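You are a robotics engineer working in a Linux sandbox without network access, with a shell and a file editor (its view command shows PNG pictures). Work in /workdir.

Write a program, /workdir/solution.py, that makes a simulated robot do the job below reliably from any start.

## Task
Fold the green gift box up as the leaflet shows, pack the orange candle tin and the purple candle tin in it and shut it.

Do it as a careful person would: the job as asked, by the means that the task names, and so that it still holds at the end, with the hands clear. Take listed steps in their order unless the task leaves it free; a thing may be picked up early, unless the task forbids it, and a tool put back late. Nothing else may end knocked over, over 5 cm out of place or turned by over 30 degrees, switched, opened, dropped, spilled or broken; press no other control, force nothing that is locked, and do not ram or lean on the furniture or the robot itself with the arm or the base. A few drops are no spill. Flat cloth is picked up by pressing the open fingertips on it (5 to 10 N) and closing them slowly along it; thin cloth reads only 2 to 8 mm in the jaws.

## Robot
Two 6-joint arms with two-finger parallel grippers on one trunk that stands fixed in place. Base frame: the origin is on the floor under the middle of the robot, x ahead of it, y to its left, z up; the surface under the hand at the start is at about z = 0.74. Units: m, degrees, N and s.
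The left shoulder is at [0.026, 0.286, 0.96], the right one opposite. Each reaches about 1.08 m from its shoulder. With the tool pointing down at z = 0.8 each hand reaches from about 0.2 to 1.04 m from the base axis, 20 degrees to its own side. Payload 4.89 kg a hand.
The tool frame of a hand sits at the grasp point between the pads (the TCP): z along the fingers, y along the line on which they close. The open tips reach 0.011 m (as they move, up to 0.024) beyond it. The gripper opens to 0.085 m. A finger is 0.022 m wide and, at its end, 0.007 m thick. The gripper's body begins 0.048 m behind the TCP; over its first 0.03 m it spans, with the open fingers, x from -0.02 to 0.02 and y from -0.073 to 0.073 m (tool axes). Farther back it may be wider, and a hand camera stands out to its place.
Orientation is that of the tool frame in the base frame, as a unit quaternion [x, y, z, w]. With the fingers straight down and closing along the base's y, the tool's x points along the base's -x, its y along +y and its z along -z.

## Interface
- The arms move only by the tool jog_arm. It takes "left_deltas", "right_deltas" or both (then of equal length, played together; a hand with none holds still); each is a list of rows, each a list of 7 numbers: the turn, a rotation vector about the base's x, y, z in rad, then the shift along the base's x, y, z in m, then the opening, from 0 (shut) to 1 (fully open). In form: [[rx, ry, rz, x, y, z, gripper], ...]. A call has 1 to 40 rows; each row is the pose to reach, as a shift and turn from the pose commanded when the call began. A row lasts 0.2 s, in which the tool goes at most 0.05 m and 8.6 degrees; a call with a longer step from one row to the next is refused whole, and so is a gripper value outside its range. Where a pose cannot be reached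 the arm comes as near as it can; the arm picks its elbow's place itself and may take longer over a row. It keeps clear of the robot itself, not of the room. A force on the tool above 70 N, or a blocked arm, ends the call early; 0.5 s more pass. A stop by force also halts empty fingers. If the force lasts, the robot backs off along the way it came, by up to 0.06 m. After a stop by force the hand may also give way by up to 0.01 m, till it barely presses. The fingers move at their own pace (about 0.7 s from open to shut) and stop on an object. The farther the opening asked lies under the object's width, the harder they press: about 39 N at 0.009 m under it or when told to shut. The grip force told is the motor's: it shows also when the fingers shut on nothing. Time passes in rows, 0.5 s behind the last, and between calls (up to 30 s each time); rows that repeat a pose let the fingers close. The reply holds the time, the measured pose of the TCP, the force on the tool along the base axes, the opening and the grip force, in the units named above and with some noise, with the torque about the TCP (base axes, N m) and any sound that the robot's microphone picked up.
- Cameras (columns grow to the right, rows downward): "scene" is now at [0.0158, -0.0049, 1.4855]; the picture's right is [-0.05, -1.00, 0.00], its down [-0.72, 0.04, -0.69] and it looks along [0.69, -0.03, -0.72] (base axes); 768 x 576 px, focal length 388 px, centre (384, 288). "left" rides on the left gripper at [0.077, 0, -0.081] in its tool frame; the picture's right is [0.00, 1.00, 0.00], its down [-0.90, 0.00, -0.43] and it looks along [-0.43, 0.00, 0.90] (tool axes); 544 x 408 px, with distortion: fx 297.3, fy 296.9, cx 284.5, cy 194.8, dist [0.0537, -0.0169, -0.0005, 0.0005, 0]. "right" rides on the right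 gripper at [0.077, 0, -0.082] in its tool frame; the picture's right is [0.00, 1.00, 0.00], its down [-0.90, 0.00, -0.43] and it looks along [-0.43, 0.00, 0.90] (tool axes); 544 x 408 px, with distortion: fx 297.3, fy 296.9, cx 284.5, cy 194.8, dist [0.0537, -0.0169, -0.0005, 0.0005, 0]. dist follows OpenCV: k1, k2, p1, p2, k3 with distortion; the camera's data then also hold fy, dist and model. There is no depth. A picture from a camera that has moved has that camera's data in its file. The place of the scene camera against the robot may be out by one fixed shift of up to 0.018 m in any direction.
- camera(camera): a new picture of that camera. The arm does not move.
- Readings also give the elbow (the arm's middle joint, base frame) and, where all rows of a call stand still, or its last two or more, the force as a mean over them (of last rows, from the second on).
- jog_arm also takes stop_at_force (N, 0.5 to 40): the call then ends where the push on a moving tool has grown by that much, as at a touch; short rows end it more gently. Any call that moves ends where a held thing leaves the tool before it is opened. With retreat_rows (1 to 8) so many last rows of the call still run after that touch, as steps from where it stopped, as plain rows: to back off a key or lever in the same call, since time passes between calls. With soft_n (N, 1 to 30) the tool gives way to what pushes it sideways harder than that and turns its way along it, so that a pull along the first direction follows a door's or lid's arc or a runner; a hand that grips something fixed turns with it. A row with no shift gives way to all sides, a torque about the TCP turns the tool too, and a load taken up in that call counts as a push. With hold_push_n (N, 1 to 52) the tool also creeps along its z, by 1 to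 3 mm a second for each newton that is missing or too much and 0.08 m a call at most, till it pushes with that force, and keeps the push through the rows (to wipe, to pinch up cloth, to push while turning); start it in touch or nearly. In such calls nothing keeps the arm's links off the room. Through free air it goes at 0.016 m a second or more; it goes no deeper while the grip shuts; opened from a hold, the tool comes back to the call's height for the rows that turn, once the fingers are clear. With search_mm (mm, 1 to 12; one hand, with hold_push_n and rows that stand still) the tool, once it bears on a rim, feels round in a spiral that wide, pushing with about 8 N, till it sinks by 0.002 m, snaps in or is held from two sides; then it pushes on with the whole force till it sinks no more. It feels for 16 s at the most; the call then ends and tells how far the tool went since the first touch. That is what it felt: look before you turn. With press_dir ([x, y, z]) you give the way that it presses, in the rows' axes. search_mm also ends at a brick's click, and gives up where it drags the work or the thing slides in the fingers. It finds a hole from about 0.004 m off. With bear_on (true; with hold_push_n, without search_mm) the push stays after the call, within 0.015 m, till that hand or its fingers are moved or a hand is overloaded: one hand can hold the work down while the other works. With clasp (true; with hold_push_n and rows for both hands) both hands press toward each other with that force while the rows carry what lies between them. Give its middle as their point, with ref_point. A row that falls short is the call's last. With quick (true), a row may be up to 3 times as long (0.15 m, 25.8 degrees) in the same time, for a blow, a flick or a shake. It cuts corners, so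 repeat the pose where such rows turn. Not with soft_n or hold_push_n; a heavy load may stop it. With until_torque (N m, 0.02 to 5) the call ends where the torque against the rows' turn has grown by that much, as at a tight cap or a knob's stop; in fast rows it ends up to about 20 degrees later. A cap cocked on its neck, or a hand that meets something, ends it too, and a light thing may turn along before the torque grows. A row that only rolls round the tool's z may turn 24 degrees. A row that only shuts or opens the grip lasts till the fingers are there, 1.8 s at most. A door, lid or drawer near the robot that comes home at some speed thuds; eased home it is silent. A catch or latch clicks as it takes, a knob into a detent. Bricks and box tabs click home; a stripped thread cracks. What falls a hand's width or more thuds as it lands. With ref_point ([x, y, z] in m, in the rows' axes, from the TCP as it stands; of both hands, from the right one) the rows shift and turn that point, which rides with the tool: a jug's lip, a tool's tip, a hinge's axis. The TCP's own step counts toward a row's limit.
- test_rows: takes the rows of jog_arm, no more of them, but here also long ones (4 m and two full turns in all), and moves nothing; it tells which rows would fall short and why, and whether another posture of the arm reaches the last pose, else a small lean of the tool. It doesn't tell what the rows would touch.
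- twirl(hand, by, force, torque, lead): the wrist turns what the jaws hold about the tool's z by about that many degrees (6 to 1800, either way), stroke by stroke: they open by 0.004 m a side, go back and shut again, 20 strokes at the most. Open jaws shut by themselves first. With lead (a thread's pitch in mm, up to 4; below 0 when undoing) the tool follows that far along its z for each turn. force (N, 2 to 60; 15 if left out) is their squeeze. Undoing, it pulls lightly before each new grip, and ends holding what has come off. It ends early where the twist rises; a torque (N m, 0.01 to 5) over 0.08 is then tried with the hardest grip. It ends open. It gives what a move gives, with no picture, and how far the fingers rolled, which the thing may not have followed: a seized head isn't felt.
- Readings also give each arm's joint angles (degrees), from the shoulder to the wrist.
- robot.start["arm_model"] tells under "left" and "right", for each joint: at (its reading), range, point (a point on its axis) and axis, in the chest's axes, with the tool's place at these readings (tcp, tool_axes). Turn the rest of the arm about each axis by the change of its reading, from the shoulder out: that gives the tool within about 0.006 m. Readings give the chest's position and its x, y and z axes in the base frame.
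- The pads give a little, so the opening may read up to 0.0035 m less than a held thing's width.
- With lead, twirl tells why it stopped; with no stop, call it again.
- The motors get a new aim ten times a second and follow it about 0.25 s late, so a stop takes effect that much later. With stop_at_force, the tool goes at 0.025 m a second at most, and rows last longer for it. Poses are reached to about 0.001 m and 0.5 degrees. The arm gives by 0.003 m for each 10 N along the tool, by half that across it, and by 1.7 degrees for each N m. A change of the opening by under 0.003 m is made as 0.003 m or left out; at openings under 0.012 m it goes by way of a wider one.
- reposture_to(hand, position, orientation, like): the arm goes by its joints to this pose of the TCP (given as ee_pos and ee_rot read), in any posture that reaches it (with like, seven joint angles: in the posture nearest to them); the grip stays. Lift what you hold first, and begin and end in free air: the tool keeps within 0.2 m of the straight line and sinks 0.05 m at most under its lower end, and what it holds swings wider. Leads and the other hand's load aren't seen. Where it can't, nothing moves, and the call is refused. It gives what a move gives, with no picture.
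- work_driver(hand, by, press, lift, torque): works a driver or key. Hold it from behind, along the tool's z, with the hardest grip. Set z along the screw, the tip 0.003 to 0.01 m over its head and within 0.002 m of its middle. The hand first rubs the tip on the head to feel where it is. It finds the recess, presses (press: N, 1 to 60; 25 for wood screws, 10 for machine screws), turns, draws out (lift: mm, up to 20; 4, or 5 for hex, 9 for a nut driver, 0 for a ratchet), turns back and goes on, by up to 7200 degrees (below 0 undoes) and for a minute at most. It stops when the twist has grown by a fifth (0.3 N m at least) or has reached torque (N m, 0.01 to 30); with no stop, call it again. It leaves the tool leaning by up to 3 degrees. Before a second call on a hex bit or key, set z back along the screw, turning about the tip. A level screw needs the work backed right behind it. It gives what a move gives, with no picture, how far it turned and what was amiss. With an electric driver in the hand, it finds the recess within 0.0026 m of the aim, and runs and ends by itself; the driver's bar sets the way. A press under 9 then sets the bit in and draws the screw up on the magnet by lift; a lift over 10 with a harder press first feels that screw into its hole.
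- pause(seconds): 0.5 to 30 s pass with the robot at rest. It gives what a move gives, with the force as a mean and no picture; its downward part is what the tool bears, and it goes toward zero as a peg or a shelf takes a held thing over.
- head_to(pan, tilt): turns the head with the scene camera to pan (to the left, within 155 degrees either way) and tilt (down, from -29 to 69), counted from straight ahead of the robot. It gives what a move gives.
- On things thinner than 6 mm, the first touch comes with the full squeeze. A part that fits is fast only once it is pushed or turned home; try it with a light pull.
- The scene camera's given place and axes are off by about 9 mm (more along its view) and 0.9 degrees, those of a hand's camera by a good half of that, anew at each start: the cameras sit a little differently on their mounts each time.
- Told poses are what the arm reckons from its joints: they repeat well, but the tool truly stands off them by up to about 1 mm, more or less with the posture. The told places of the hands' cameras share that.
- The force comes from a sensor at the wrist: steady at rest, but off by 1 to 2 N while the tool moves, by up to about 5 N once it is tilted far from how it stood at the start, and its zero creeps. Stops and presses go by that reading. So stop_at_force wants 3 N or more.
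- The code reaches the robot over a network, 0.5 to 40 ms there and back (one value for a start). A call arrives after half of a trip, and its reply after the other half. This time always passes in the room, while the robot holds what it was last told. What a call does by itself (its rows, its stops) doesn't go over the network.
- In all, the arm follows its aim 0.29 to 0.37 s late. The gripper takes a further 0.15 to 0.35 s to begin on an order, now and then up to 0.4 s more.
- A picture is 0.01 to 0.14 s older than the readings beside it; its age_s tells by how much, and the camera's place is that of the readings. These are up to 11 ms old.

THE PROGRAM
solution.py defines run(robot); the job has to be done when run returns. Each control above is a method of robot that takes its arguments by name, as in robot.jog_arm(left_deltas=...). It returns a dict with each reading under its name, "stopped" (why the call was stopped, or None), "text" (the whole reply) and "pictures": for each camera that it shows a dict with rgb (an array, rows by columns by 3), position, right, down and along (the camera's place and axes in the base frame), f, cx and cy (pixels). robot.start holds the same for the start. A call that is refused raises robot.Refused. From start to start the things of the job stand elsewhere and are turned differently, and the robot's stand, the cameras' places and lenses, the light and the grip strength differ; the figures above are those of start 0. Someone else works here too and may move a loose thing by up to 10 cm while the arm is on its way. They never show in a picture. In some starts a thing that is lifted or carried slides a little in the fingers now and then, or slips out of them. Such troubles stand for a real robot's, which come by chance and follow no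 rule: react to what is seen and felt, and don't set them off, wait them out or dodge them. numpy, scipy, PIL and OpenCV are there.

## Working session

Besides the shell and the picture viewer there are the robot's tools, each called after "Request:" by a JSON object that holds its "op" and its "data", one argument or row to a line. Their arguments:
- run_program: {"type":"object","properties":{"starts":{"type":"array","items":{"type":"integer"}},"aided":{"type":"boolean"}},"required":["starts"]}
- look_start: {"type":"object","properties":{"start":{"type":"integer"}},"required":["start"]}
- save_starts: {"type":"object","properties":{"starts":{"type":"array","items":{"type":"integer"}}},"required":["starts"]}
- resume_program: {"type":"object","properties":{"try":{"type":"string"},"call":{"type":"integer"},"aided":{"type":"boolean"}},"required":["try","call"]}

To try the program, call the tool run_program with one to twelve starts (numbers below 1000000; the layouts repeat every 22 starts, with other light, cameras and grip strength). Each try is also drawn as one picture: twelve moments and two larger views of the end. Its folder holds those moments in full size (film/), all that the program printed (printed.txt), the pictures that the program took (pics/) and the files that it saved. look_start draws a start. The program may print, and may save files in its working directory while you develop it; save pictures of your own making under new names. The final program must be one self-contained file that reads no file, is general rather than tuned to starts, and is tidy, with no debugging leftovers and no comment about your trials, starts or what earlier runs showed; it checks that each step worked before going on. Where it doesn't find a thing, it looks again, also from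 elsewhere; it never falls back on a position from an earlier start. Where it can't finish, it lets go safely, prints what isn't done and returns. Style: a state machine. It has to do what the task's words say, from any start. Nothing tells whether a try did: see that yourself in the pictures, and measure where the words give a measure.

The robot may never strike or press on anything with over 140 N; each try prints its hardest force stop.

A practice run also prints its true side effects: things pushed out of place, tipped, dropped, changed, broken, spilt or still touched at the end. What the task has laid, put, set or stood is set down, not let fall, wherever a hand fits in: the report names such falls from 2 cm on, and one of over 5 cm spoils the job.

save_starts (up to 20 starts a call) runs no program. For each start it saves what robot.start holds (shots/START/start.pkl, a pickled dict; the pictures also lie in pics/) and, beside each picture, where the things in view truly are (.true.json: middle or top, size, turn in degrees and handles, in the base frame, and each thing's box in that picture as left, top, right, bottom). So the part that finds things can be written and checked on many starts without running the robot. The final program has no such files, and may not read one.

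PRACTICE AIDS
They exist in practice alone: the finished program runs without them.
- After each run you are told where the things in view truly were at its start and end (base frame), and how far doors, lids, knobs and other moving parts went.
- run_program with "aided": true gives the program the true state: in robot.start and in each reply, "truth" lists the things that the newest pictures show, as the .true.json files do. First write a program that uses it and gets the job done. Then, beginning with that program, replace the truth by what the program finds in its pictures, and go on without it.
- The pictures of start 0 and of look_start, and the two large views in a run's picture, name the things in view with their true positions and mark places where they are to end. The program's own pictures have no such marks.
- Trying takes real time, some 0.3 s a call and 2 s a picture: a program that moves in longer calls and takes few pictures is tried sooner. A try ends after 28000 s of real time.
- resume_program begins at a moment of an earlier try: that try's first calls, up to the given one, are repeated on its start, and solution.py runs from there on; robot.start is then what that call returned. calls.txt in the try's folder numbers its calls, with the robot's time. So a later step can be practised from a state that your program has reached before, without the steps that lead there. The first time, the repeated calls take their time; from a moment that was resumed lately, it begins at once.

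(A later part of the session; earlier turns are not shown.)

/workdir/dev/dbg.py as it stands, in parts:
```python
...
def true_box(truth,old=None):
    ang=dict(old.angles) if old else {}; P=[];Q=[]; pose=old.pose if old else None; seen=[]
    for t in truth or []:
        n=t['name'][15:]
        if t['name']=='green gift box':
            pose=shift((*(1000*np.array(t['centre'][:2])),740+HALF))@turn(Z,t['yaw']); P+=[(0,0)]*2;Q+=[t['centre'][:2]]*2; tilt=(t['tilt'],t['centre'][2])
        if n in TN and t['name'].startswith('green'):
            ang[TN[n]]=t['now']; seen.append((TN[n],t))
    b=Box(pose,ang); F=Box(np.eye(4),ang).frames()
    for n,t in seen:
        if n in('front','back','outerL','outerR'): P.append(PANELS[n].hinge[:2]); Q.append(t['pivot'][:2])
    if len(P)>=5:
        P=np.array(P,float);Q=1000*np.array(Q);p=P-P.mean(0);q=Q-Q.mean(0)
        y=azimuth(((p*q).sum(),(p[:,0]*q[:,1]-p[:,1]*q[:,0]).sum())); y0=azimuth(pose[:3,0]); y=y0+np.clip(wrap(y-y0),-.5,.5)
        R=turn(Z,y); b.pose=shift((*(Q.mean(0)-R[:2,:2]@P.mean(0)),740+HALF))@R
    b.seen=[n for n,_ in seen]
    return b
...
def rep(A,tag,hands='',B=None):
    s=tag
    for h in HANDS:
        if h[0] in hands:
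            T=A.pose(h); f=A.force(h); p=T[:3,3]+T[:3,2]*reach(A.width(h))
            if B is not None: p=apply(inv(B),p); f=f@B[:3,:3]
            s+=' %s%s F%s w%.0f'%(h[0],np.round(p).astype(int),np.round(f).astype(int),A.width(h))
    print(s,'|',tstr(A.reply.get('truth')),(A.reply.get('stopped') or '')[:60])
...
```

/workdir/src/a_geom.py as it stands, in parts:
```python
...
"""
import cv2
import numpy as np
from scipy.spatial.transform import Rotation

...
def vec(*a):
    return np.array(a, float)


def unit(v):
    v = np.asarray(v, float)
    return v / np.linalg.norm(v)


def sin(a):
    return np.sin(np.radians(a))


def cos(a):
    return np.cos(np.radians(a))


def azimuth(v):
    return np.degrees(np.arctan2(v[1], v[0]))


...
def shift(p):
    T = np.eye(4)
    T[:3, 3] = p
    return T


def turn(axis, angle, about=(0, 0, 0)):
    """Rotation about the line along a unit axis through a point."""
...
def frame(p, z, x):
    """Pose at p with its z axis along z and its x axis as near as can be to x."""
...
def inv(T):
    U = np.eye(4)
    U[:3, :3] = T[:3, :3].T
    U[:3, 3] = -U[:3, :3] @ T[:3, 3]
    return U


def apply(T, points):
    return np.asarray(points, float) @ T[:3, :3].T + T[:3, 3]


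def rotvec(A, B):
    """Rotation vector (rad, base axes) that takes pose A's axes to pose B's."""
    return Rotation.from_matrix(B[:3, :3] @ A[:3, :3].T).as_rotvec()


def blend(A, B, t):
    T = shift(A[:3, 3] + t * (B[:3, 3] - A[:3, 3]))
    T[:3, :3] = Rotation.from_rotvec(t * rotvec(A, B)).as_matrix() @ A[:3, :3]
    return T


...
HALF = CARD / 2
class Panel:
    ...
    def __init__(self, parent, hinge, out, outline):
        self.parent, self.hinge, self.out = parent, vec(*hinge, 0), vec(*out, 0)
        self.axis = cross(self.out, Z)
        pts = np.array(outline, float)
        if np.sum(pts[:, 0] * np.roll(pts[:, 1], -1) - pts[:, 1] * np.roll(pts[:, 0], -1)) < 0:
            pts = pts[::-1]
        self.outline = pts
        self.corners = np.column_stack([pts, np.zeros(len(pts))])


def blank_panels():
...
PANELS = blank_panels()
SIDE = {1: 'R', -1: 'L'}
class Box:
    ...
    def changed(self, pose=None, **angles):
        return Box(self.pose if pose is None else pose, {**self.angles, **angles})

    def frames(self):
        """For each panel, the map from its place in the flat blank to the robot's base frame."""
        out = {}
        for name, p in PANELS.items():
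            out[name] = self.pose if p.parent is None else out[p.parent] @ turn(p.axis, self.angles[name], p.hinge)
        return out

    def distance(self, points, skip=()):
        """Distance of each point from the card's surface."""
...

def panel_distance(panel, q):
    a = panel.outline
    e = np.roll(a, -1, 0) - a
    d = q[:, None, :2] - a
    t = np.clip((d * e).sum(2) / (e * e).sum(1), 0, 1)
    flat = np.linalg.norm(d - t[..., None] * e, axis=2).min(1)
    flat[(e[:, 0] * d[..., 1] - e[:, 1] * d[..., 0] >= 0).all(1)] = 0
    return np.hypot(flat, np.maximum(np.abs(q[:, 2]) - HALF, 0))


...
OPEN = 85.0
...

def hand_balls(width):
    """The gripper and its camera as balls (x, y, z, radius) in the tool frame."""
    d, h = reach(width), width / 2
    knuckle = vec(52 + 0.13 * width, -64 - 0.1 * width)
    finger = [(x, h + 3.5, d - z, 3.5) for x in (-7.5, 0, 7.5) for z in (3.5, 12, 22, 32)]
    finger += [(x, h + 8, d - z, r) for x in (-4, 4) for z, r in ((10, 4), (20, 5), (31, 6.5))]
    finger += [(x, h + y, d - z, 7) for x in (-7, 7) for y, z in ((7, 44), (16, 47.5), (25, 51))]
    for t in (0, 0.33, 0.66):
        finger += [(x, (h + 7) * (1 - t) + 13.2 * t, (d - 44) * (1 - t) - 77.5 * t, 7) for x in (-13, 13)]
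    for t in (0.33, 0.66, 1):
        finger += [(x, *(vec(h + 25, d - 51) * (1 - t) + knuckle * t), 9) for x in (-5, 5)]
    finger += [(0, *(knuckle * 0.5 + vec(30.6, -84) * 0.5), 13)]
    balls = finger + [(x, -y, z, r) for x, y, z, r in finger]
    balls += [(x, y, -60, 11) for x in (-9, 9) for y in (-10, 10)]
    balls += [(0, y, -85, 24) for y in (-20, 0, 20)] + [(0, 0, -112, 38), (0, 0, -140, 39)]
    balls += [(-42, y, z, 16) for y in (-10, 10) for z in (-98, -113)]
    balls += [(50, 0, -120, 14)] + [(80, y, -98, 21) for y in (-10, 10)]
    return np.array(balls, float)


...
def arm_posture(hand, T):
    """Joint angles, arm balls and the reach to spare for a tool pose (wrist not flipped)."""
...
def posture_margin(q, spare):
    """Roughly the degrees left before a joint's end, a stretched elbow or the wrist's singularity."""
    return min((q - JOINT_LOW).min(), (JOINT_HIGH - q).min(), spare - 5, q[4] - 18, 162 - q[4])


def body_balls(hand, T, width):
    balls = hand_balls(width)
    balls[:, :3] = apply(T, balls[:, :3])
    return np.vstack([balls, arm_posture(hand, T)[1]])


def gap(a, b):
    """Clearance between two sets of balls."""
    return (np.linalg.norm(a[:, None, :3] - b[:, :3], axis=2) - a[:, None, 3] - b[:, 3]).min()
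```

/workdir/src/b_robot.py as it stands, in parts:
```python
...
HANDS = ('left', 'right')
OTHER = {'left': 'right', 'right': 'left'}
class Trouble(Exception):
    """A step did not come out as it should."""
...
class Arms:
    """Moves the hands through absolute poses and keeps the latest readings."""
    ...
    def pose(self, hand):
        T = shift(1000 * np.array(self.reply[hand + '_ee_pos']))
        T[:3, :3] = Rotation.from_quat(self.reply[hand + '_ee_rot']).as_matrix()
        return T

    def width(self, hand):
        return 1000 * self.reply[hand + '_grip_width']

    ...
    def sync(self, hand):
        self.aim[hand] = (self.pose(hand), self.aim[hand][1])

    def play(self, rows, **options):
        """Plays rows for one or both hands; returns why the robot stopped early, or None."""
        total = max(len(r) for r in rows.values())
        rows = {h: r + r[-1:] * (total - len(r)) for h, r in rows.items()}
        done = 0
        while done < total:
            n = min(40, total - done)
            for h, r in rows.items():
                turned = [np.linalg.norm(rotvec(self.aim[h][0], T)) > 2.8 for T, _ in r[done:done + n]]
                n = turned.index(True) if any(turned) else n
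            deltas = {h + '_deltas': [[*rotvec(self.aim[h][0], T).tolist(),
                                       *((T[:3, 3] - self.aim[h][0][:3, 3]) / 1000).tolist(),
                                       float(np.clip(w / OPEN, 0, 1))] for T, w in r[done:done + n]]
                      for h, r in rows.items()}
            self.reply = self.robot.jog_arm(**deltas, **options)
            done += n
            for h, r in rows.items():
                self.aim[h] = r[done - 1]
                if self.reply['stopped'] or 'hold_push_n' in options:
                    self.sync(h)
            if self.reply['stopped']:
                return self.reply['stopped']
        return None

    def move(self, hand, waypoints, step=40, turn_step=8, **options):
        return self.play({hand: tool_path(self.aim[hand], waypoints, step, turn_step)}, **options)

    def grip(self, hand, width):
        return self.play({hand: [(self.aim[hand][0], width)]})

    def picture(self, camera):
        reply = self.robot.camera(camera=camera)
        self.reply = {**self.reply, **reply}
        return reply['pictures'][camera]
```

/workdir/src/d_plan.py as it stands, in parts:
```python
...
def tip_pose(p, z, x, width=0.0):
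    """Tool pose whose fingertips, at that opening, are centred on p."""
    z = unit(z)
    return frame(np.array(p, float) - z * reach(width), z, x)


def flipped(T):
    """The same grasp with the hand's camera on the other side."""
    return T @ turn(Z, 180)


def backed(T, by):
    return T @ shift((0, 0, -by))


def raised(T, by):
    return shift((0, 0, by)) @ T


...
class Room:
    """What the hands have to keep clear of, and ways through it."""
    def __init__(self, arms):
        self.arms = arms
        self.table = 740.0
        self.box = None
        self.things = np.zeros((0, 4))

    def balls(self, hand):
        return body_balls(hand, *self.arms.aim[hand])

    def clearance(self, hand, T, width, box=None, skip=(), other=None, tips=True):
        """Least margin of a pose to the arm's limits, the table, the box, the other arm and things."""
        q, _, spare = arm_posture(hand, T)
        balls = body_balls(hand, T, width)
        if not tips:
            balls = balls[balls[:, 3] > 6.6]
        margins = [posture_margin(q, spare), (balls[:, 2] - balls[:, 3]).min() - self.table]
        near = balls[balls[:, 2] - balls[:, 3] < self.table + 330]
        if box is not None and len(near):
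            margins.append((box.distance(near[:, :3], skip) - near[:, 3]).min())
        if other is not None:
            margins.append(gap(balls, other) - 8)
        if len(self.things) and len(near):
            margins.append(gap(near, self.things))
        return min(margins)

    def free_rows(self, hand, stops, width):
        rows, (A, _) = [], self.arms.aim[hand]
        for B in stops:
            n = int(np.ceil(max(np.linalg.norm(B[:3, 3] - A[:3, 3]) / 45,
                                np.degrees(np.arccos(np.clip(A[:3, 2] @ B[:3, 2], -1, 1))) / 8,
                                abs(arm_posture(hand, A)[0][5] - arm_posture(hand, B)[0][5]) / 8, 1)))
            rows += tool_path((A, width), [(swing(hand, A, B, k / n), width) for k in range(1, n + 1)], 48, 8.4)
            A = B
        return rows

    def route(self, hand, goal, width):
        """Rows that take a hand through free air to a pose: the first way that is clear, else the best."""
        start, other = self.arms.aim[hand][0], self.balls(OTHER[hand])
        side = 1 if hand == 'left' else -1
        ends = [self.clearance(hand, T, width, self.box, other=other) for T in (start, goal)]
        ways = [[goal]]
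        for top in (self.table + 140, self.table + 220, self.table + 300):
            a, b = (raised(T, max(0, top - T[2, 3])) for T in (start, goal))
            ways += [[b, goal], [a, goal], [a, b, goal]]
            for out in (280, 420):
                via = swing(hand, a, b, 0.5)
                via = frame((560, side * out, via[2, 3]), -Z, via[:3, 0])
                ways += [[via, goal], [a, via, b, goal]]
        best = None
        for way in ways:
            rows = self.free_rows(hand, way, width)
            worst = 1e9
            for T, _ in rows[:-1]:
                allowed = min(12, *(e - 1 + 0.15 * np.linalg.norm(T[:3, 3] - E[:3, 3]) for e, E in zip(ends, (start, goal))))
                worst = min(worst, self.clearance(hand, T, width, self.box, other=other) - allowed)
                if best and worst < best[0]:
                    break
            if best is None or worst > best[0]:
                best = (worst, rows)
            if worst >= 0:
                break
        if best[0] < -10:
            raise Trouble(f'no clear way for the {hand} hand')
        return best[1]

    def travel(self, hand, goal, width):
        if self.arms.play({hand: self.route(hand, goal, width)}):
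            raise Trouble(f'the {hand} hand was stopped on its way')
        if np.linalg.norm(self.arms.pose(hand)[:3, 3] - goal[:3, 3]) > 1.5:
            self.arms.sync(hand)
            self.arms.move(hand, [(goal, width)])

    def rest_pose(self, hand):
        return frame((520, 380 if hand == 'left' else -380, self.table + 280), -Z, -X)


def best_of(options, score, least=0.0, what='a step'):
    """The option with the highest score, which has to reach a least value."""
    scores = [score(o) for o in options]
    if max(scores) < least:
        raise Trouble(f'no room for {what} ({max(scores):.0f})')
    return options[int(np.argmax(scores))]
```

View /workdir/runs/022_start10/film.png

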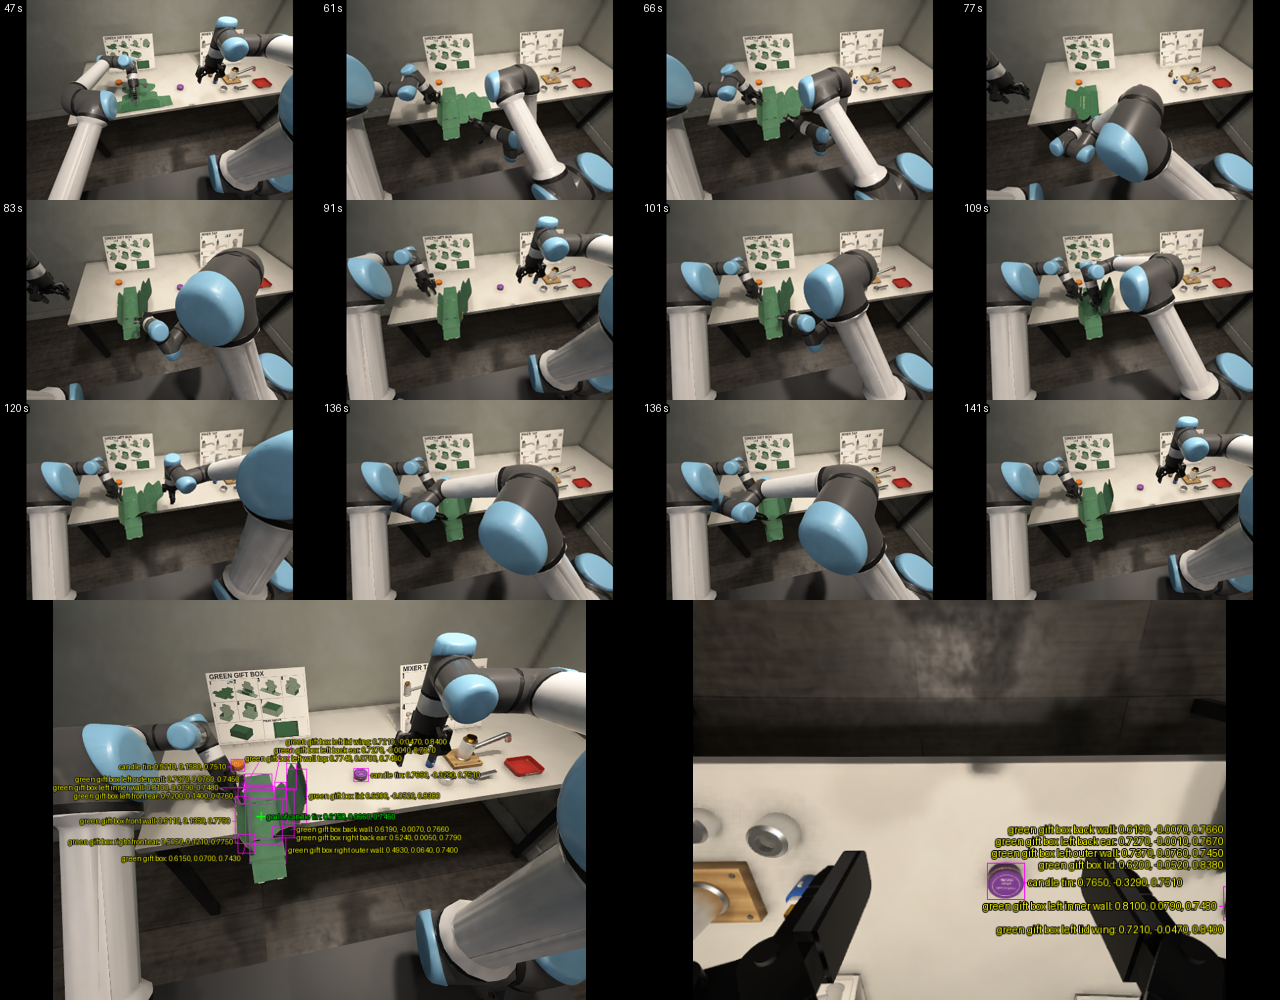

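```bash
cd /workdir; python3 - <<'E'
s=open('src/a_geom.py').read()
a=s.index('    def frames(self):'); b=s.index('def panel_distance')
s=s[:a]+'''    @cached_property
    def frames(self):
        """For each panel, the map from its place in the flat blank to the robot's base frame."""
        out = {}
        for name, p in PANELS.items():
            out[name] = self.pose if p.parent is None else out[p.parent] @ turn(p.axis, self.angles[name], p.hinge)
        return out

    def clearance(self, balls, skip=(), far=40.0):
        """Gap between balls and the card, or `far` if it is wider."""
        for name, T in self.frames.items():
            if name not in skip:
                panel = PANELS[name]
                q = (balls[:, :3] - T[:3, 3]) @ T[:3, :3]
                near = (np.maximum(panel.low - q, q - panel.high).max(1) - balls[:, 3]) < far
                if near.any():
                    far = min(far, (panel_distance(panel, q[near]) - balls[near, 3]).min())
        return far


'''+s[b:]
s=s.replace("import cv2\n","from functools import cached_property, lru_cache\n\nimport cv2\n")
s=s.replace("np.zeros(len(pts))])\n","np.zeros(len(pts))])\n        self.low, self.high = self.corners.min(0) - HALF, self.corners.max(0) + HALF\n")
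s=s.replace("def hand_balls(width):","@lru_cache(None)\ndef hand_balls(width):")
s=s.replace("balls = hand_balls(width)\n","balls = hand_balls(round(width)).copy()\n")
s=s.replace('''    return (np.linalg.norm(a[:, None, :3] - b[:, :3], axis=2) - a[:, None, 3] - b[:, 3]).min()''','''    return (cdist(a[:, :3], b[:, :3]) - a[:, None, 3] - b[:, 3]).min()''')
s=s.replace("from scipy.spatial.transform","from scipy.spatial.distance import cdist\nfrom scipy.spatial.transform")
open('src/a_geom.py','w').write(s)
s=open('src/d_plan.py').read()
s=s.replace("margins.append((box.distance(near[:, :3], skip) - near[:, 3]).min())","margins.append(box.clearance(near, skip))")
s=s.replace("        self.table = 740.0\n","        self.table = 740.0\n        self.edge = None\n")
s=s.replace("""        margins = [posture_margin(q, spare), (balls[:, 2] - balls[:, 3]).min() - self.table]
""","""        over = balls[:, 2] - self.table
        if self.edge is not None:
            outside = np.maximum(0, -apply(inv(self.edge), balls[:, :3])[:, 0])
            over = np.where(outside > 0, np.hypot(outside, np.maximum(over, 0)), over)
        margins = [posture_margin(q, spare), (over - balls[:, 3]).min()]
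""")
s=s.replace('''    def free_rows(''','''    def score(self, hand, poses, width=3, skip=(), other=None):
        """Least margin along (tool pose, box) pairs of a move in which the fingertips may touch."""
        joints = np.array([arm_posture(hand, T)[0] for T, _ in poses])
        if np.abs(np.diff(joints, axis=0)).max(initial=0) > 150:
            return -100.0
        return min(self.clearance(hand, T, width, box, skip, other, tips=False) for T, box in poses)

    def free_rows(''')
s=s.replace("if best[0] < -10:","if best[0] < -8:")
open('src/d_plan.py','w').write(s)
s=open('src/b_robot.py').read()
s=s.replace('''                if self.reply['stopped'] or 'hold_push_n' in options:
                    self.sync(h)
            if self.reply['stopped']:
                return self.reply['stopped']
        return None
''','''                short = (np.linalg.norm(self.pose(h)[:3, 3] - r[done - 1][0][:3, 3]) > 15
                         or np.linalg.norm(rotvec(self.pose(h), r[done - 1][0])) > 0.12)
                if short or self.reply['stopped'] or 'hold_push_n' in options:
                    self.sync(h)
                if short and not options:
                    raise Trouble(f'the {h} hand did not get where it was sent')
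            if self.reply['stopped']:
                return self.reply['stopped']
        return None
''')
open('src/b_robot.py','w').write(s)
for f in ('dev/dbg.py',):
    s=open(f).read().replace('.frames()','.frames'); open(f,'w').write(s)
E
cat > src/e_job.py <<'E'


# ------------------------------------------------------------------ grips on the card

def wall_grip(u, lean=0.0, depth=40.0):
    """Pinch on the front wall at u, with the hand leaning toward +u by `lean`."""
    return tip_pose((u, -54 - depth, 0), -vec(sin(lean), -cos(lean), 0), X)


def ear_grip(wall, s, lean, along=27.0, up=32.0):
    d = -1 if wall == 'front' else 1
    return tip_pose((s * (85 + along), d * (54 + up), 0), -vec(s * sin(lean), d * cos(lean), 0), X)


def both_ways(G):
    return [G, flipped(G)]


def rest_angle(folded):
    """Where a crease springs back to."""
    return 0.555 * folded - 4


def steps(a, b, by=7.0):
    return np.linspace(a, b, int(np.ceil(abs(b - a) / by)) + 1)[1:]


def held(box, name, G):
    """(tool pose, box) with the grip G on a panel."""
    return box.frames[name] @ G, box


def carried(box, pose, n=6):
    return [box.changed(blend(box.pose, pose, k / n)) for k in range(n + 1)]


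HAND_OF = {1: 'right', -1: 'left'}


class Job:
    def __init__(self, robot):
        self.arms = Arms(robot)
        self.room = Room(self.arms)
        self.holder = None

    @property
    def box(self):
        return self.room.box

    def place(self, inside, y, yaw):
        """Pose of the box with its middle so far inside the table's edge."""
        edge = self.room.edge
        return shift((*apply(edge, (inside, y, 0))[:2], self.room.table + HALF)) @ turn(Z, azimuth(edge[:3, 0]) + yaw)

    def retire(self, hand):
        self.room.travel(hand, self.room.rest_pose(hand), OPEN)

    def pinch(self, hand, T, opening=45, back=55):
        self.room.travel(hand, backed(T, back), opening)
        self.arms.move(hand, [(T, opening)], step=15)
        self.arms.grip(hand, 0)
        self.note('pinch', hand)
        if not 1.5 < self.arms.width(hand) < 5:
            raise Trouble(f'the {hand} hand missed the card')

    def unpinch(self, hand, opening=35, back=55):
        self.arms.grip(hand, opening)
        self.arms.move(hand, [(backed(self.arms.aim[hand][0], back), opening)], step=20)
        self.arms.sync(hand)

    def guide(self, hand, name, G, boxes, lift=0.0, **kw):
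        """Takes a pinched panel through its places in a run of box states."""
        self.arms.move(hand, [(raised(b.frames[name] @ G, lift), 0) for b in boxes], **kw)
        self.room.box = boxes[-1]

    def raise_front(self):
        """One hand holds the base down while the other lifts the front wall by its edge, then pinches it."""
        arms, room, box = self.arms, self.room, self.box
        B, options = box.pose, []
        for hand in HANDS:
            for u in (-30, 30):
                for G in both_ways(wall_grip(u, 0, 42)):
                    P = B @ tip_pose((u, -131, -HALF), -Z, G[:3, 0])
                    way = [P, raised(P, 60)] + [held(box.changed(front=a), 'front', G)[0] for a in (40, 72)]
                    margin = min(posture_margin(*arm_posture(hand, T)[::2]) for T in way)
                    if margin < 5:
                        continue
                    other = np.vstack([body_balls(hand, T, 0) for T in (P, raised(shift(40 * B[:3, 1]) @ P, 60))])
                    for az in range(0, 181, 45):
                        d = vec(cos(az), sin(az), 0)
                        for H in both_ways(B @ tip_pose((u, 20, HALF + 5), -Z * cos(30) - d * sin(30), d, 42)):
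                            score = min(margin, 20, room.clearance(OTHER[hand], H, 42, other=other, tips=False))
                            options.append((score + 3 * (hand == 'right'), hand, P, G, H))
        _, hand, P, G, H = best_of(options, lambda o: o[0], 4, 'lifting the front wall')
        holder = OTHER[hand]
        room.travel(holder, raised(H, 15), 42)
        arms.play({holder: [(raised(H, 1), 42)] * 8}, hold_push_n=30, bear_on=True, press_dir=[0, 0, -1])
        room.travel(hand, raised(P, 20), 0)
        arms.move(hand, [(raised(P, -0.3), 0)], step=10)
        arms.play({hand: [arms.aim[hand]] * 8}, hold_push_n=9, press_dir=B[:3, 1].tolist(), bear_on=True)

        def edge(a):
            return B[:3, :3] @ vec(0, -66.5 * cos(a), 66.5 * sin(a))
        for a0, a1 in ((0, 7), (7, 15), (15, 27), (27, 42), (42, 60)):
            rows = [(shift(edge(a) - edge(a0)) @ arms.aim[hand][0], 0) for a in np.linspace(a0, a1, 5)[1:]]
            arms.play({hand: rows}, hold_push_n=9, press_dir=(-unit(edge((a0 + a1) / 2))).tolist(), bear_on=True)
        self.note('lifted', hand)
        T = arms.aim[hand][0]
        arms.move(hand, [(shift(B[:3, :3] @ d) @ T, w) for d, w in (((0, -10, 20), 0), ((0, -45, 30), 60))])
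        arms.sync(hand)
        self.look()
        self.pinch(hand, held(self.box.changed(front=40), 'front', G)[0], 60, 45)
        arms.move(holder, [(raised(arms.aim[holder][0], 30), 42)])
        arms.sync(holder)
        room.box = self.box.changed(front=40)
        self.retire(holder)
        self.holder = (hand, G)

    def carry(self, pose, front):
        hand, G = self.holder
        box = self.box.changed(front=front)
        self.guide(hand, 'front', G, [self.box, box, box.changed(pose)], lift=1, step=18, turn_step=6)
        self.note('carried', hand)

    def fold_front(self):
        hand, G = self.holder
        box = self.box.changed(front=72)

        def score(pose):
            states = carried(box, pose) + [box.changed(pose, front=a) for a in (100, 120, 140)]
            return self.room.score(hand, [(held(b, 'front', G)[0], None) for b in states])
        options = [self.place(90, y, yaw) for yaw in (-90, -105, -75, -120, -60, -135, -45) for y in (0, -50, 50)]
        self.carry(best_of(options, lambda p: min(score(p), 15), 3, 'folding the front wall'), 72)
        box = self.box
        self.guide(hand, 'front', G, [box.changed(front=a) for a in (*steps(72, 142), 142, *steps(142, 72))], lift=1)
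        self.note('front', hand)

    def fold_back(self):
        room, s = self.room, -1
        hand = HAND_OF[s]
        self.carry(self.place(80, 70 * s, 0), 72)
        self.unpinch(self.holder[0])
        self.retire(self.holder[0])
        self.holder = None
        self.look()
        box, name = self.box, 'backear' + SIDE[s]
        G = best_of(both_ways(ear_grip('back', s, 45, 21, 30)), lambda G: min(
            posture_margin(*arm_posture(hand, held(box.changed(back=a), name, G)[0])[::2]) for a in (25, 60, 100, 140)))
        self.pinch(hand, held(box.changed(back=25), name, G)[0], 70, 70)
        box = box.changed(shift(30 * room.edge[:3, 0]) @ box.pose)
        self.guide(hand, name, G, [self.box.changed(back=42), box.changed(back=45)], lift=1, step=8)
        self.guide(hand, name, G, [box.changed(back=a) for a in (*steps(45, 142), 142)], lift=1)
        self.note('back', hand)
        self.guide(hand, name, G, [box.changed(back=a) for a in steps(142, 70)], lift=1)
        self.unpinch(hand, 40, 60)
        self.retire(hand)
        self.look()

    def take_hold(self, s, pose=None):
        """The hand opposite to side s takes the front wall, and brings the box to a pose."""
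        hand, box = HAND_OF[-s], self.box
        way = carried(box, box.pose if pose is None else pose)
        G = best_of(both_ways(wall_grip(-s * 42, -s * 32, 38)),
                    lambda G: self.room.score(hand, [held(b, 'front', G) for b in way], skip=('front',)) + s * G[0, 0] * -5)
        self.pinch(hand, held(box, 'front', G)[0])
        self.holder = (hand, G)
        self.carry(way[-1].pose, 78)
        self.guide(hand, 'front', G, [self.box], lift=-1)
        self.look()

    def fold_ear(self, wall, s):
        hand, name, box = HAND_OF[s], wall + 'ear' + SIDE[s], self.box
        lean, most = (42, 136) if wall == 'back' else (15, 145)
        other = self.room.balls(OTHER[hand])
        G = best_of(both_ways(ear_grip(wall, s, lean)), lambda G: self.room.score(
            hand, [held(box.changed(**{name: e}), name, G) for e in (0, 45, 90, 120, most)], skip=(name,), other=other), -3)
        self.pinch(hand, held(box, name, G)[0])
        angles = (*steps(box.angles[name], most), most, *steps(most, rest_angle(most)))
        self.guide(hand, name, G, [box.changed(**{name: e}) for e in angles])
        self.unpinch(hand)
        self.look()
E
cat > dev/truthjob.py <<'E'
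class TJob(Job):
    def __init__(s,robot,xe=545):
        super().__init__(robot); s.room.box=true_box(robot.start['truth']); s.room.edge=shift((xe,0,740))
        for h in HANDS:
            if s.arms.width(h)<5: s.arms.aim[h]=(s.arms.aim[h][0],0)
    def look(s):
        s.arms.picture('scene'); s.room.box=true_box(s.arms.reply['truth'],s.room.box); rep(s.arms,'look')
    def note(s,tag,*hands): rep(s.arms,tag,''.join(h[0] for h in hands),s.box.pose)
E
cat > dev/e14.py <<'E'
def run(robot):
    J=TJob(robot)
    J.raise_front(); J.look(); J.fold_front(); J.fold_back()
    J.take_hold(-1,J.place(120,0,-90))
    J.fold_ear('back',-1); J.fold_ear('front',-1); J.retire('left')
    J.unpinch('right'); J.retire('right'); J.look()
    J.take_hold(1)
    J.fold_ear('back',1); J.fold_ear('front',1); J.retire('right'); J.look()
E
cat > mk.sh <<'E'
#!/bin/sh
cd /workdir; cat src/a_geom.py src/b_robot.py src/d_plan.py src/e_job.py dev/dbg.py dev/truthjob.py "$@" > solution.py; python3 -c "import ast;ast.parse(open('/workdir/solution.py').read())"
E
./mk.sh dev/e14.py
cat > dev/fake.py <<'E'
"""kinematic stand-in for the robot: catches coding and planning errors offline"""
import sys,pickle,json,time,numpy as np,importlib.util
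from scipy.spatial.transform import Rotation
spec=importlib.util.spec_from_file_location('sol','/workdir/solution.py'); S=importlib.util.module_from_spec(spec); spec.loader.exec_module(S)
class Fake:
    Refused=Exception
    def __init__(s,i):
        s.start=pickle.load(open(f'/workdir/shots/{i}/start.pkl','rb')); s.start['truth']=json.load(open(f'/workdir/shots/{i}/pics/000_scene.true.json'))['things']; s.r=dict(s.start); s.r['truth']=[]; s.n=0; s.rows=0
    def jog_arm(s,**k):
        s.n+=1; s.r=dict(s.r)
        for h in('left','right'):
            if h+'_deltas' in k:
                D=np.array(k[h+'_deltas']); s.rows+=len(D); D0=np.vstack([np.zeros(7),D])
                assert len(D)<=40 and np.linalg.norm(np.diff(D0[:,3:6],axis=0),axis=1).max()<=0.05,'step'
                Q=Rotation.from_rotvec(D0[:,:3]); assert np.degrees((Q[1:]*Q[:-1].inv()).magnitude()).max()<=8.6,'turn'
                d=D[-1]; s.r[h+'_ee_pos']=list(s.r[h+'_ee_pos']+d[3:6]); s.r[h+'_ee_rot']=list((Rotation.from_rotvec(d[:3])*Rotation.from_quat(s.r[h+'_ee_rot'])).as_quat()); s.r[h+'_grip_width']=max(0.003,d[6]*0.085)
        return s.r
    def camera(s,camera): return s.r
    def pause(s,seconds): return s.r
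    def head_to(s,**k): return s.r
if __name__=='__main__':
    S.rep=lambda *a,**k:None
    for i in sys.argv[1:]:
        t=time.time(); f=Fake(int(i))
        try: S.run(f); print(i,'ok',f.n,f.rows,round(time.time()-t,1))
        except S.Trouble as e:
            import traceback; print(i,'TROUBLE',e,[x.name for x in traceback.extract_tb(e.__traceback__)][2:])
E
python3 dev/fake.py 10 0 3
```

```text
10 TROUBLE no room for a step (-5) ['fold_ear', 'best_of']
0 TROUBLE no room for a step (-5) ['fold_ear', 'best_of']
3 TROUBLE no room for a step (-5) ['fold_ear', 'best_of']
```

```bash
cd /workdir && ls && ls src dev runs && cat mk.sh && cat src/a_geom.py
```

```text
dev
mk.sh
pics
runs
shots
solution.py
src
start0
dev:
common.py
dbg.py
e1.py
e10.py
e11.py
e12.py
e13.py
e14.py
e2.py
e3.py
e4.py
e5.py
e6.py
e7.py
e8.py
e9.py
fake.py
g1.py
g2.py
g3.py
kin.py
lib0.py
mont.py
t1.py
t2.py
truthjob.py

runs:
003_start0
004_start10
005_start10
006_start10
007_start10
008_start10
009_start10
010_start11
011_start11
012_start11
013_start10
014_start10
015_start10
016_start10
017_start10
018_start10
019_start10
020_start10
021_start10
022_start10

src:
a_geom.py
b_robot.py
d_plan.py
e_job.py
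#!/bin/sh
cd /workdir; cat src/a_geom.py src/b_robot.py src/d_plan.py src/e_job.py dev/dbg.py dev/truthjob.py "$@" > solution.py; python3 -c "import ast;ast.parse(open('/workdir/solution.py').read())"
"""Fold the green gift box, pack the two candle tins in it and shut it.

Lengths are in mm and angles in degrees, except at the robot's interface.
The box frame has u to the right, v toward the lid and z up; its origin is the
middle of the base, in the mid-plane of the card.
"""
from functools import cached_property, lru_cache

import cv2
import numpy as np
from scipy.spatial.distance import cdist
from scipy.spatial.transform import Rotation

# ------------------------------------------------------------------ geometry

X, Y, Z = np.eye(3)


def vec(*a):
    return np.array(a, float)


def unit(v):
    v = np.asarray(v, float)
    return v / np.linalg.norm(v)


def sin(a):
    return np.sin(np.radians(a))


def cos(a):
    return np.cos(np.radians(a))


def azimuth(v):
    return np.degrees(np.arctan2(v[1], v[0]))


def wrap(a):
    return (a + 180) % 360 - 180


def cross(a, b):
    return np.array([a[1] * b[2] - a[2] * b[1], a[2] * b[0] - a[0] * b[2], a[0] * b[1] - a[1] * b[0]])


def shift(p):
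    T = np.eye(4)
    T[:3, 3] = p
    return T


def turn(axis, angle, about=(0, 0, 0)):
    """Rotation about the line along a unit axis through a point."""
    x, y, z = axis
    K = np.array([[0, -z, y], [z, 0, -x], [-y, x, 0]])
    T = np.eye(4)
    T[:3, :3] += sin(angle) * K + (1 - cos(angle)) * K @ K
    T[:3, 3] = about - T[:3, :3] @ about
    return T


def frame(p, z, x):
    """Pose at p with its z axis along z and its x axis as near as can be to x."""
    z = unit(z)
    x = unit(x - z * np.dot(x, z))
    T = shift(p)
    T[:3, :3] = np.column_stack([x, cross(z, x), z])
    return T


def inv(T):
    U = np.eye(4)
    U[:3, :3] = T[:3, :3].T
    U[:3, 3] = -U[:3, :3] @ T[:3, 3]
    return U


def apply(T, points):
    return np.asarray(points, float) @ T[:3, :3].T + T[:3, 3]


def rotvec(A, B):
    """Rotation vector (rad, base axes) that takes pose A's axes to pose B's."""
    return Rotation.from_matrix(B[:3, :3] @ A[:3, :3].T).as_rotvec()


def blend(A, B, t):
    T = shift(A[:3, 3] + t * (B[:3, 3] - A[:3, 3]))
    T[:3, :3] = Rotation.from_rotvec(t * rotvec(A, B)).as_matrix() @ A[:3, :3]
    return T


# ------------------------------------------------------------------ the box

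CARD = 2.9
HALF = CARD / 2


class Panel:
    """A convex piece of the blank, hinged to its parent. `out` points from the hinge into it."""

    def __init__(self, parent, hinge, out, outline):
        self.parent, self.hinge, self.out = parent, vec(*hinge, 0), vec(*out, 0)
        self.axis = cross(self.out, Z)
        pts = np.array(outline, float)
        if np.sum(pts[:, 0] * np.roll(pts[:, 1], -1) - pts[:, 1] * np.roll(pts[:, 0], -1)) < 0:
            pts = pts[::-1]
        self.outline = pts
        self.corners = np.column_stack([pts, np.zeros(len(pts))])
        self.low, self.high = self.corners.min(0) - HALF, self.corners.max(0) + HALF


def blank_panels():
    def both(half):
        return half + [(-u, v) for u, v in half[::-1]]

    panels = {
        'base': Panel(None, (0, 0), (1, 0), both([(88.3, -54), (88.3, 54)])),
        'front': Panel('base', (0, -54), (0, -1), both([(85, -120.5), (85, -54)])),
        'back': Panel('base', (0, 54), (0, 1), both([(85, 54), (85, 121.2)])),
        'lid': Panel('back', (0, 121.2), (0, 1), both([(76.5, 121.2), (76.5, 225.5)])),
        'tuck': Panel('lid', (0, 225.5), (0, 1),
                      both([(71, 225.5), (71, 262), (69, 272), (63.5, 280), (56, 284.3), (47, 285.5)])),
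    }
    ear = [(85, 57), (130, 57), (133.5, 61), (133.5, 103), (109, 116.3), (85, 118)]
    wing = [(76.5, 123), (88, 126), (100, 132), (110, 140), (121, 151.5), (133.5, 168.5), (133.5, 198), (76.5, 218)]
    for s, side in ((1, 'R'), (-1, 'L')):
        def add(name, parent, u, outline):
            panels[name + side] = Panel(parent, (s * u, 0), (s, 0), [(s * a, b) for a, b in outline])
        add('frontear', 'front', 85, [(u, -v) for u, v in ear])
        add('backear', 'back', 85, ear)
        add('wing', 'lid', 76.5, wing)
        add('outer', 'base', 88.3, [(88.3, -55), (155.3, -55), (155.3, 55), (88.3, 55)])
        add('top', 'outer' + side, 155.3, [(155.3, -51), (162.1, -51), (162.1, 51), (155.3, 51)])
        add('inner', 'top' + side, 162.1, [(162.1, -51), (225.5, -47.7), (225.5, 47.7), (162.1, 51)])
    return panels


PANELS = blank_panels()
SIDE = {1: 'R', -1: 'L'}


class Box:
    """Where the box stands (pose of its frame) and how far each of its creases is folded."""

    def __init__(self, pose, angles=None):
        self.pose = pose
        self.angles = {name: 0.0 for name in PANELS}
        self.angles.update(angles or {})

    def changed(self, pose=None, **angles):
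        return Box(self.pose if pose is None else pose, {**self.angles, **angles})

    @cached_property
    def frames(self):
        """For each panel, the map from its place in the flat blank to the robot's base frame."""
        out = {}
        for name, p in PANELS.items():
            out[name] = self.pose if p.parent is None else out[p.parent] @ turn(p.axis, self.angles[name], p.hinge)
        return out

    def clearance(self, balls, skip=(), far=40.0):
        """Gap between balls and the card, or `far` if it is wider."""
        for name, T in self.frames.items():
            if name not in skip:
                panel = PANELS[name]
                q = (balls[:, :3] - T[:3, 3]) @ T[:3, :3]
                near = (np.maximum(panel.low - q, q - panel.high).max(1) - balls[:, 3]) < far
                if near.any():
                    far = min(far, (panel_distance(panel, q[near]) - balls[near, 3]).min())
        return far


def panel_distance(panel, q):
    a = panel.outline
    e = np.roll(a, -1, 0) - a
    d = q[:, None, :2] - a
    t = np.clip((d * e).sum(2) / (e * e).sum(1), 0, 1)
    flat = np.linalg.norm(d - t[..., None] * e, axis=2).min(1)
    flat[(e[:, 0] * d[..., 1] - e[:, 1] * d[..., 0] >= 0).all(1)] = 0
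    return np.hypot(flat, np.maximum(np.abs(q[:, 2]) - HALF, 0))


# ------------------------------------------------------------------ hands and arms

OPEN = 85.0
SHOULDER = vec(60, -420, 960)
JOINT_LOW, JOINT_HIGH = vec(-170, -95, 2, -66, -170, -175), vec(170, 112, 164, 273, 170, 175)


def reach(width):
    """How far the fingertips stand beyond the TCP at an opening."""
    return np.sqrt(57.5 ** 2 - (width / 2 - 5.7) ** 2) - 33.5


@lru_cache(None)
def hand_balls(width):
    """The gripper and its camera as balls (x, y, z, radius) in the tool frame."""
    d, h = reach(width), width / 2
    knuckle = vec(52 + 0.13 * width, -64 - 0.1 * width)
    finger = [(x, h + 3.5, d - z, 3.5) for x in (-7.5, 0, 7.5) for z in (3.5, 12, 22, 32)]
    finger += [(x, h + 8, d - z, r) for x in (-4, 4) for z, r in ((10, 4), (20, 5), (31, 6.5))]
    finger += [(x, h + y, d - z, 7) for x in (-7, 7) for y, z in ((7, 44), (16, 47.5), (25, 51))]
    for t in (0, 0.33, 0.66):
        finger += [(x, (h + 7) * (1 - t) + 13.2 * t, (d - 44) * (1 - t) - 77.5 * t, 7) for x in (-13, 13)]
    for t in (0.33, 0.66, 1):
        finger += [(x, *(vec(h + 25, d - 51) * (1 - t) + knuckle * t), 9) for x in (-5, 5)]
    finger += [(0, *(knuckle * 0.5 + vec(30.6, -84) * 0.5), 13)]
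    balls = finger + [(x, -y, z, r) for x, y, z, r in finger]
    balls += [(x, y, -60, 11) for x in (-9, 9) for y in (-10, 10)]
    balls += [(0, y, -85, 24) for y in (-20, 0, 20)] + [(0, 0, -112, 38), (0, 0, -140, 39)]
    balls += [(-42, y, z, 16) for y in (-10, 10) for z in (-98, -113)]
    balls += [(50, 0, -120, 14)] + [(80, y, -98, 21) for y in (-10, 10)]
    return np.array(balls, float)


MIRROR = np.diag([1.0, -1, 1, 1])


def arm_posture(hand, T):
    """Joint angles, arm balls and the reach to spare for a tool pose (wrist not flipped)."""
    if hand == 'left':
        T = MIRROR @ T @ MIRROR
    x, z = T[:3, 0], T[:3, 2]
    wrist = T[:3, 3] - 242 * z
    w = wrist - SHOULDER
    q1 = azimuth(w) - np.degrees(np.arcsin(min(1, 134 / np.hypot(w[0], w[1]))))
    e, n = vec(cos(q1), sin(q1), 0), vec(-sin(q1), cos(q1), 0)
    link = unit(cross(z, n))
    bend = wrist - 100 * link
    r, h = (bend - SHOULDER) @ e, bend[2] - SHOULDER[2]
    span = np.hypot(r, h)
    q3 = np.degrees(np.arccos(np.clip((span ** 2 - 425 ** 2 - 392 ** 2) / (2 * 425 * 392), -1, 1)))
    q2 = azimuth((h, r)) - azimuth((425 + 392 * cos(q3), 392 * sin(q3)))
    q4 = q2 + q3 + azimuth((link @ e, link[2]))
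    q5 = np.degrees(np.arccos(np.clip(z @ n, -1, 1)))
    q6 = azimuth((-x @ link, -x @ cross(z, link)))
    elbow = SHOULDER + 425 * (e * sin(q2) + Z * cos(q2))
    chain = [(elbow + 138 * n, elbow + 7 * n, 62, 3), (elbow + 7 * n, bend - 127 * n, 46, 9),
             (bend - 160 * n, bend + 20 * n, 44, 6), (bend - 20 * link, wrist, 44, 4),
             (wrist - 20 * z, wrist + 70 * z, 42, 4)]
    balls = np.vstack([np.column_stack([np.linspace(a, b, k), np.full(k, rad)]) for a, b, rad, k in chain])
    if hand == 'left':
        balls[:, 1] *= -1
    return vec(q1, q2, q3, q4, q5, q6), balls, 817 - span


def posture_margin(q, spare):
    """Roughly the degrees left before a joint's end, a stretched elbow or the wrist's singularity."""
    return min((q - JOINT_LOW).min(), (JOINT_HIGH - q).min(), spare - 5, q[4] - 18, 162 - q[4])


def body_balls(hand, T, width):
    balls = hand_balls(round(width)).copy()
    balls[:, :3] = apply(T, balls[:, :3])
    return np.vstack([balls, arm_posture(hand, T)[1]])


def gap(a, b):
    """Clearance between two sets of balls."""
    return (cdist(a[:, :3], b[:, :3]) - a[:, None, 3] - b[:, 3]).min()
```

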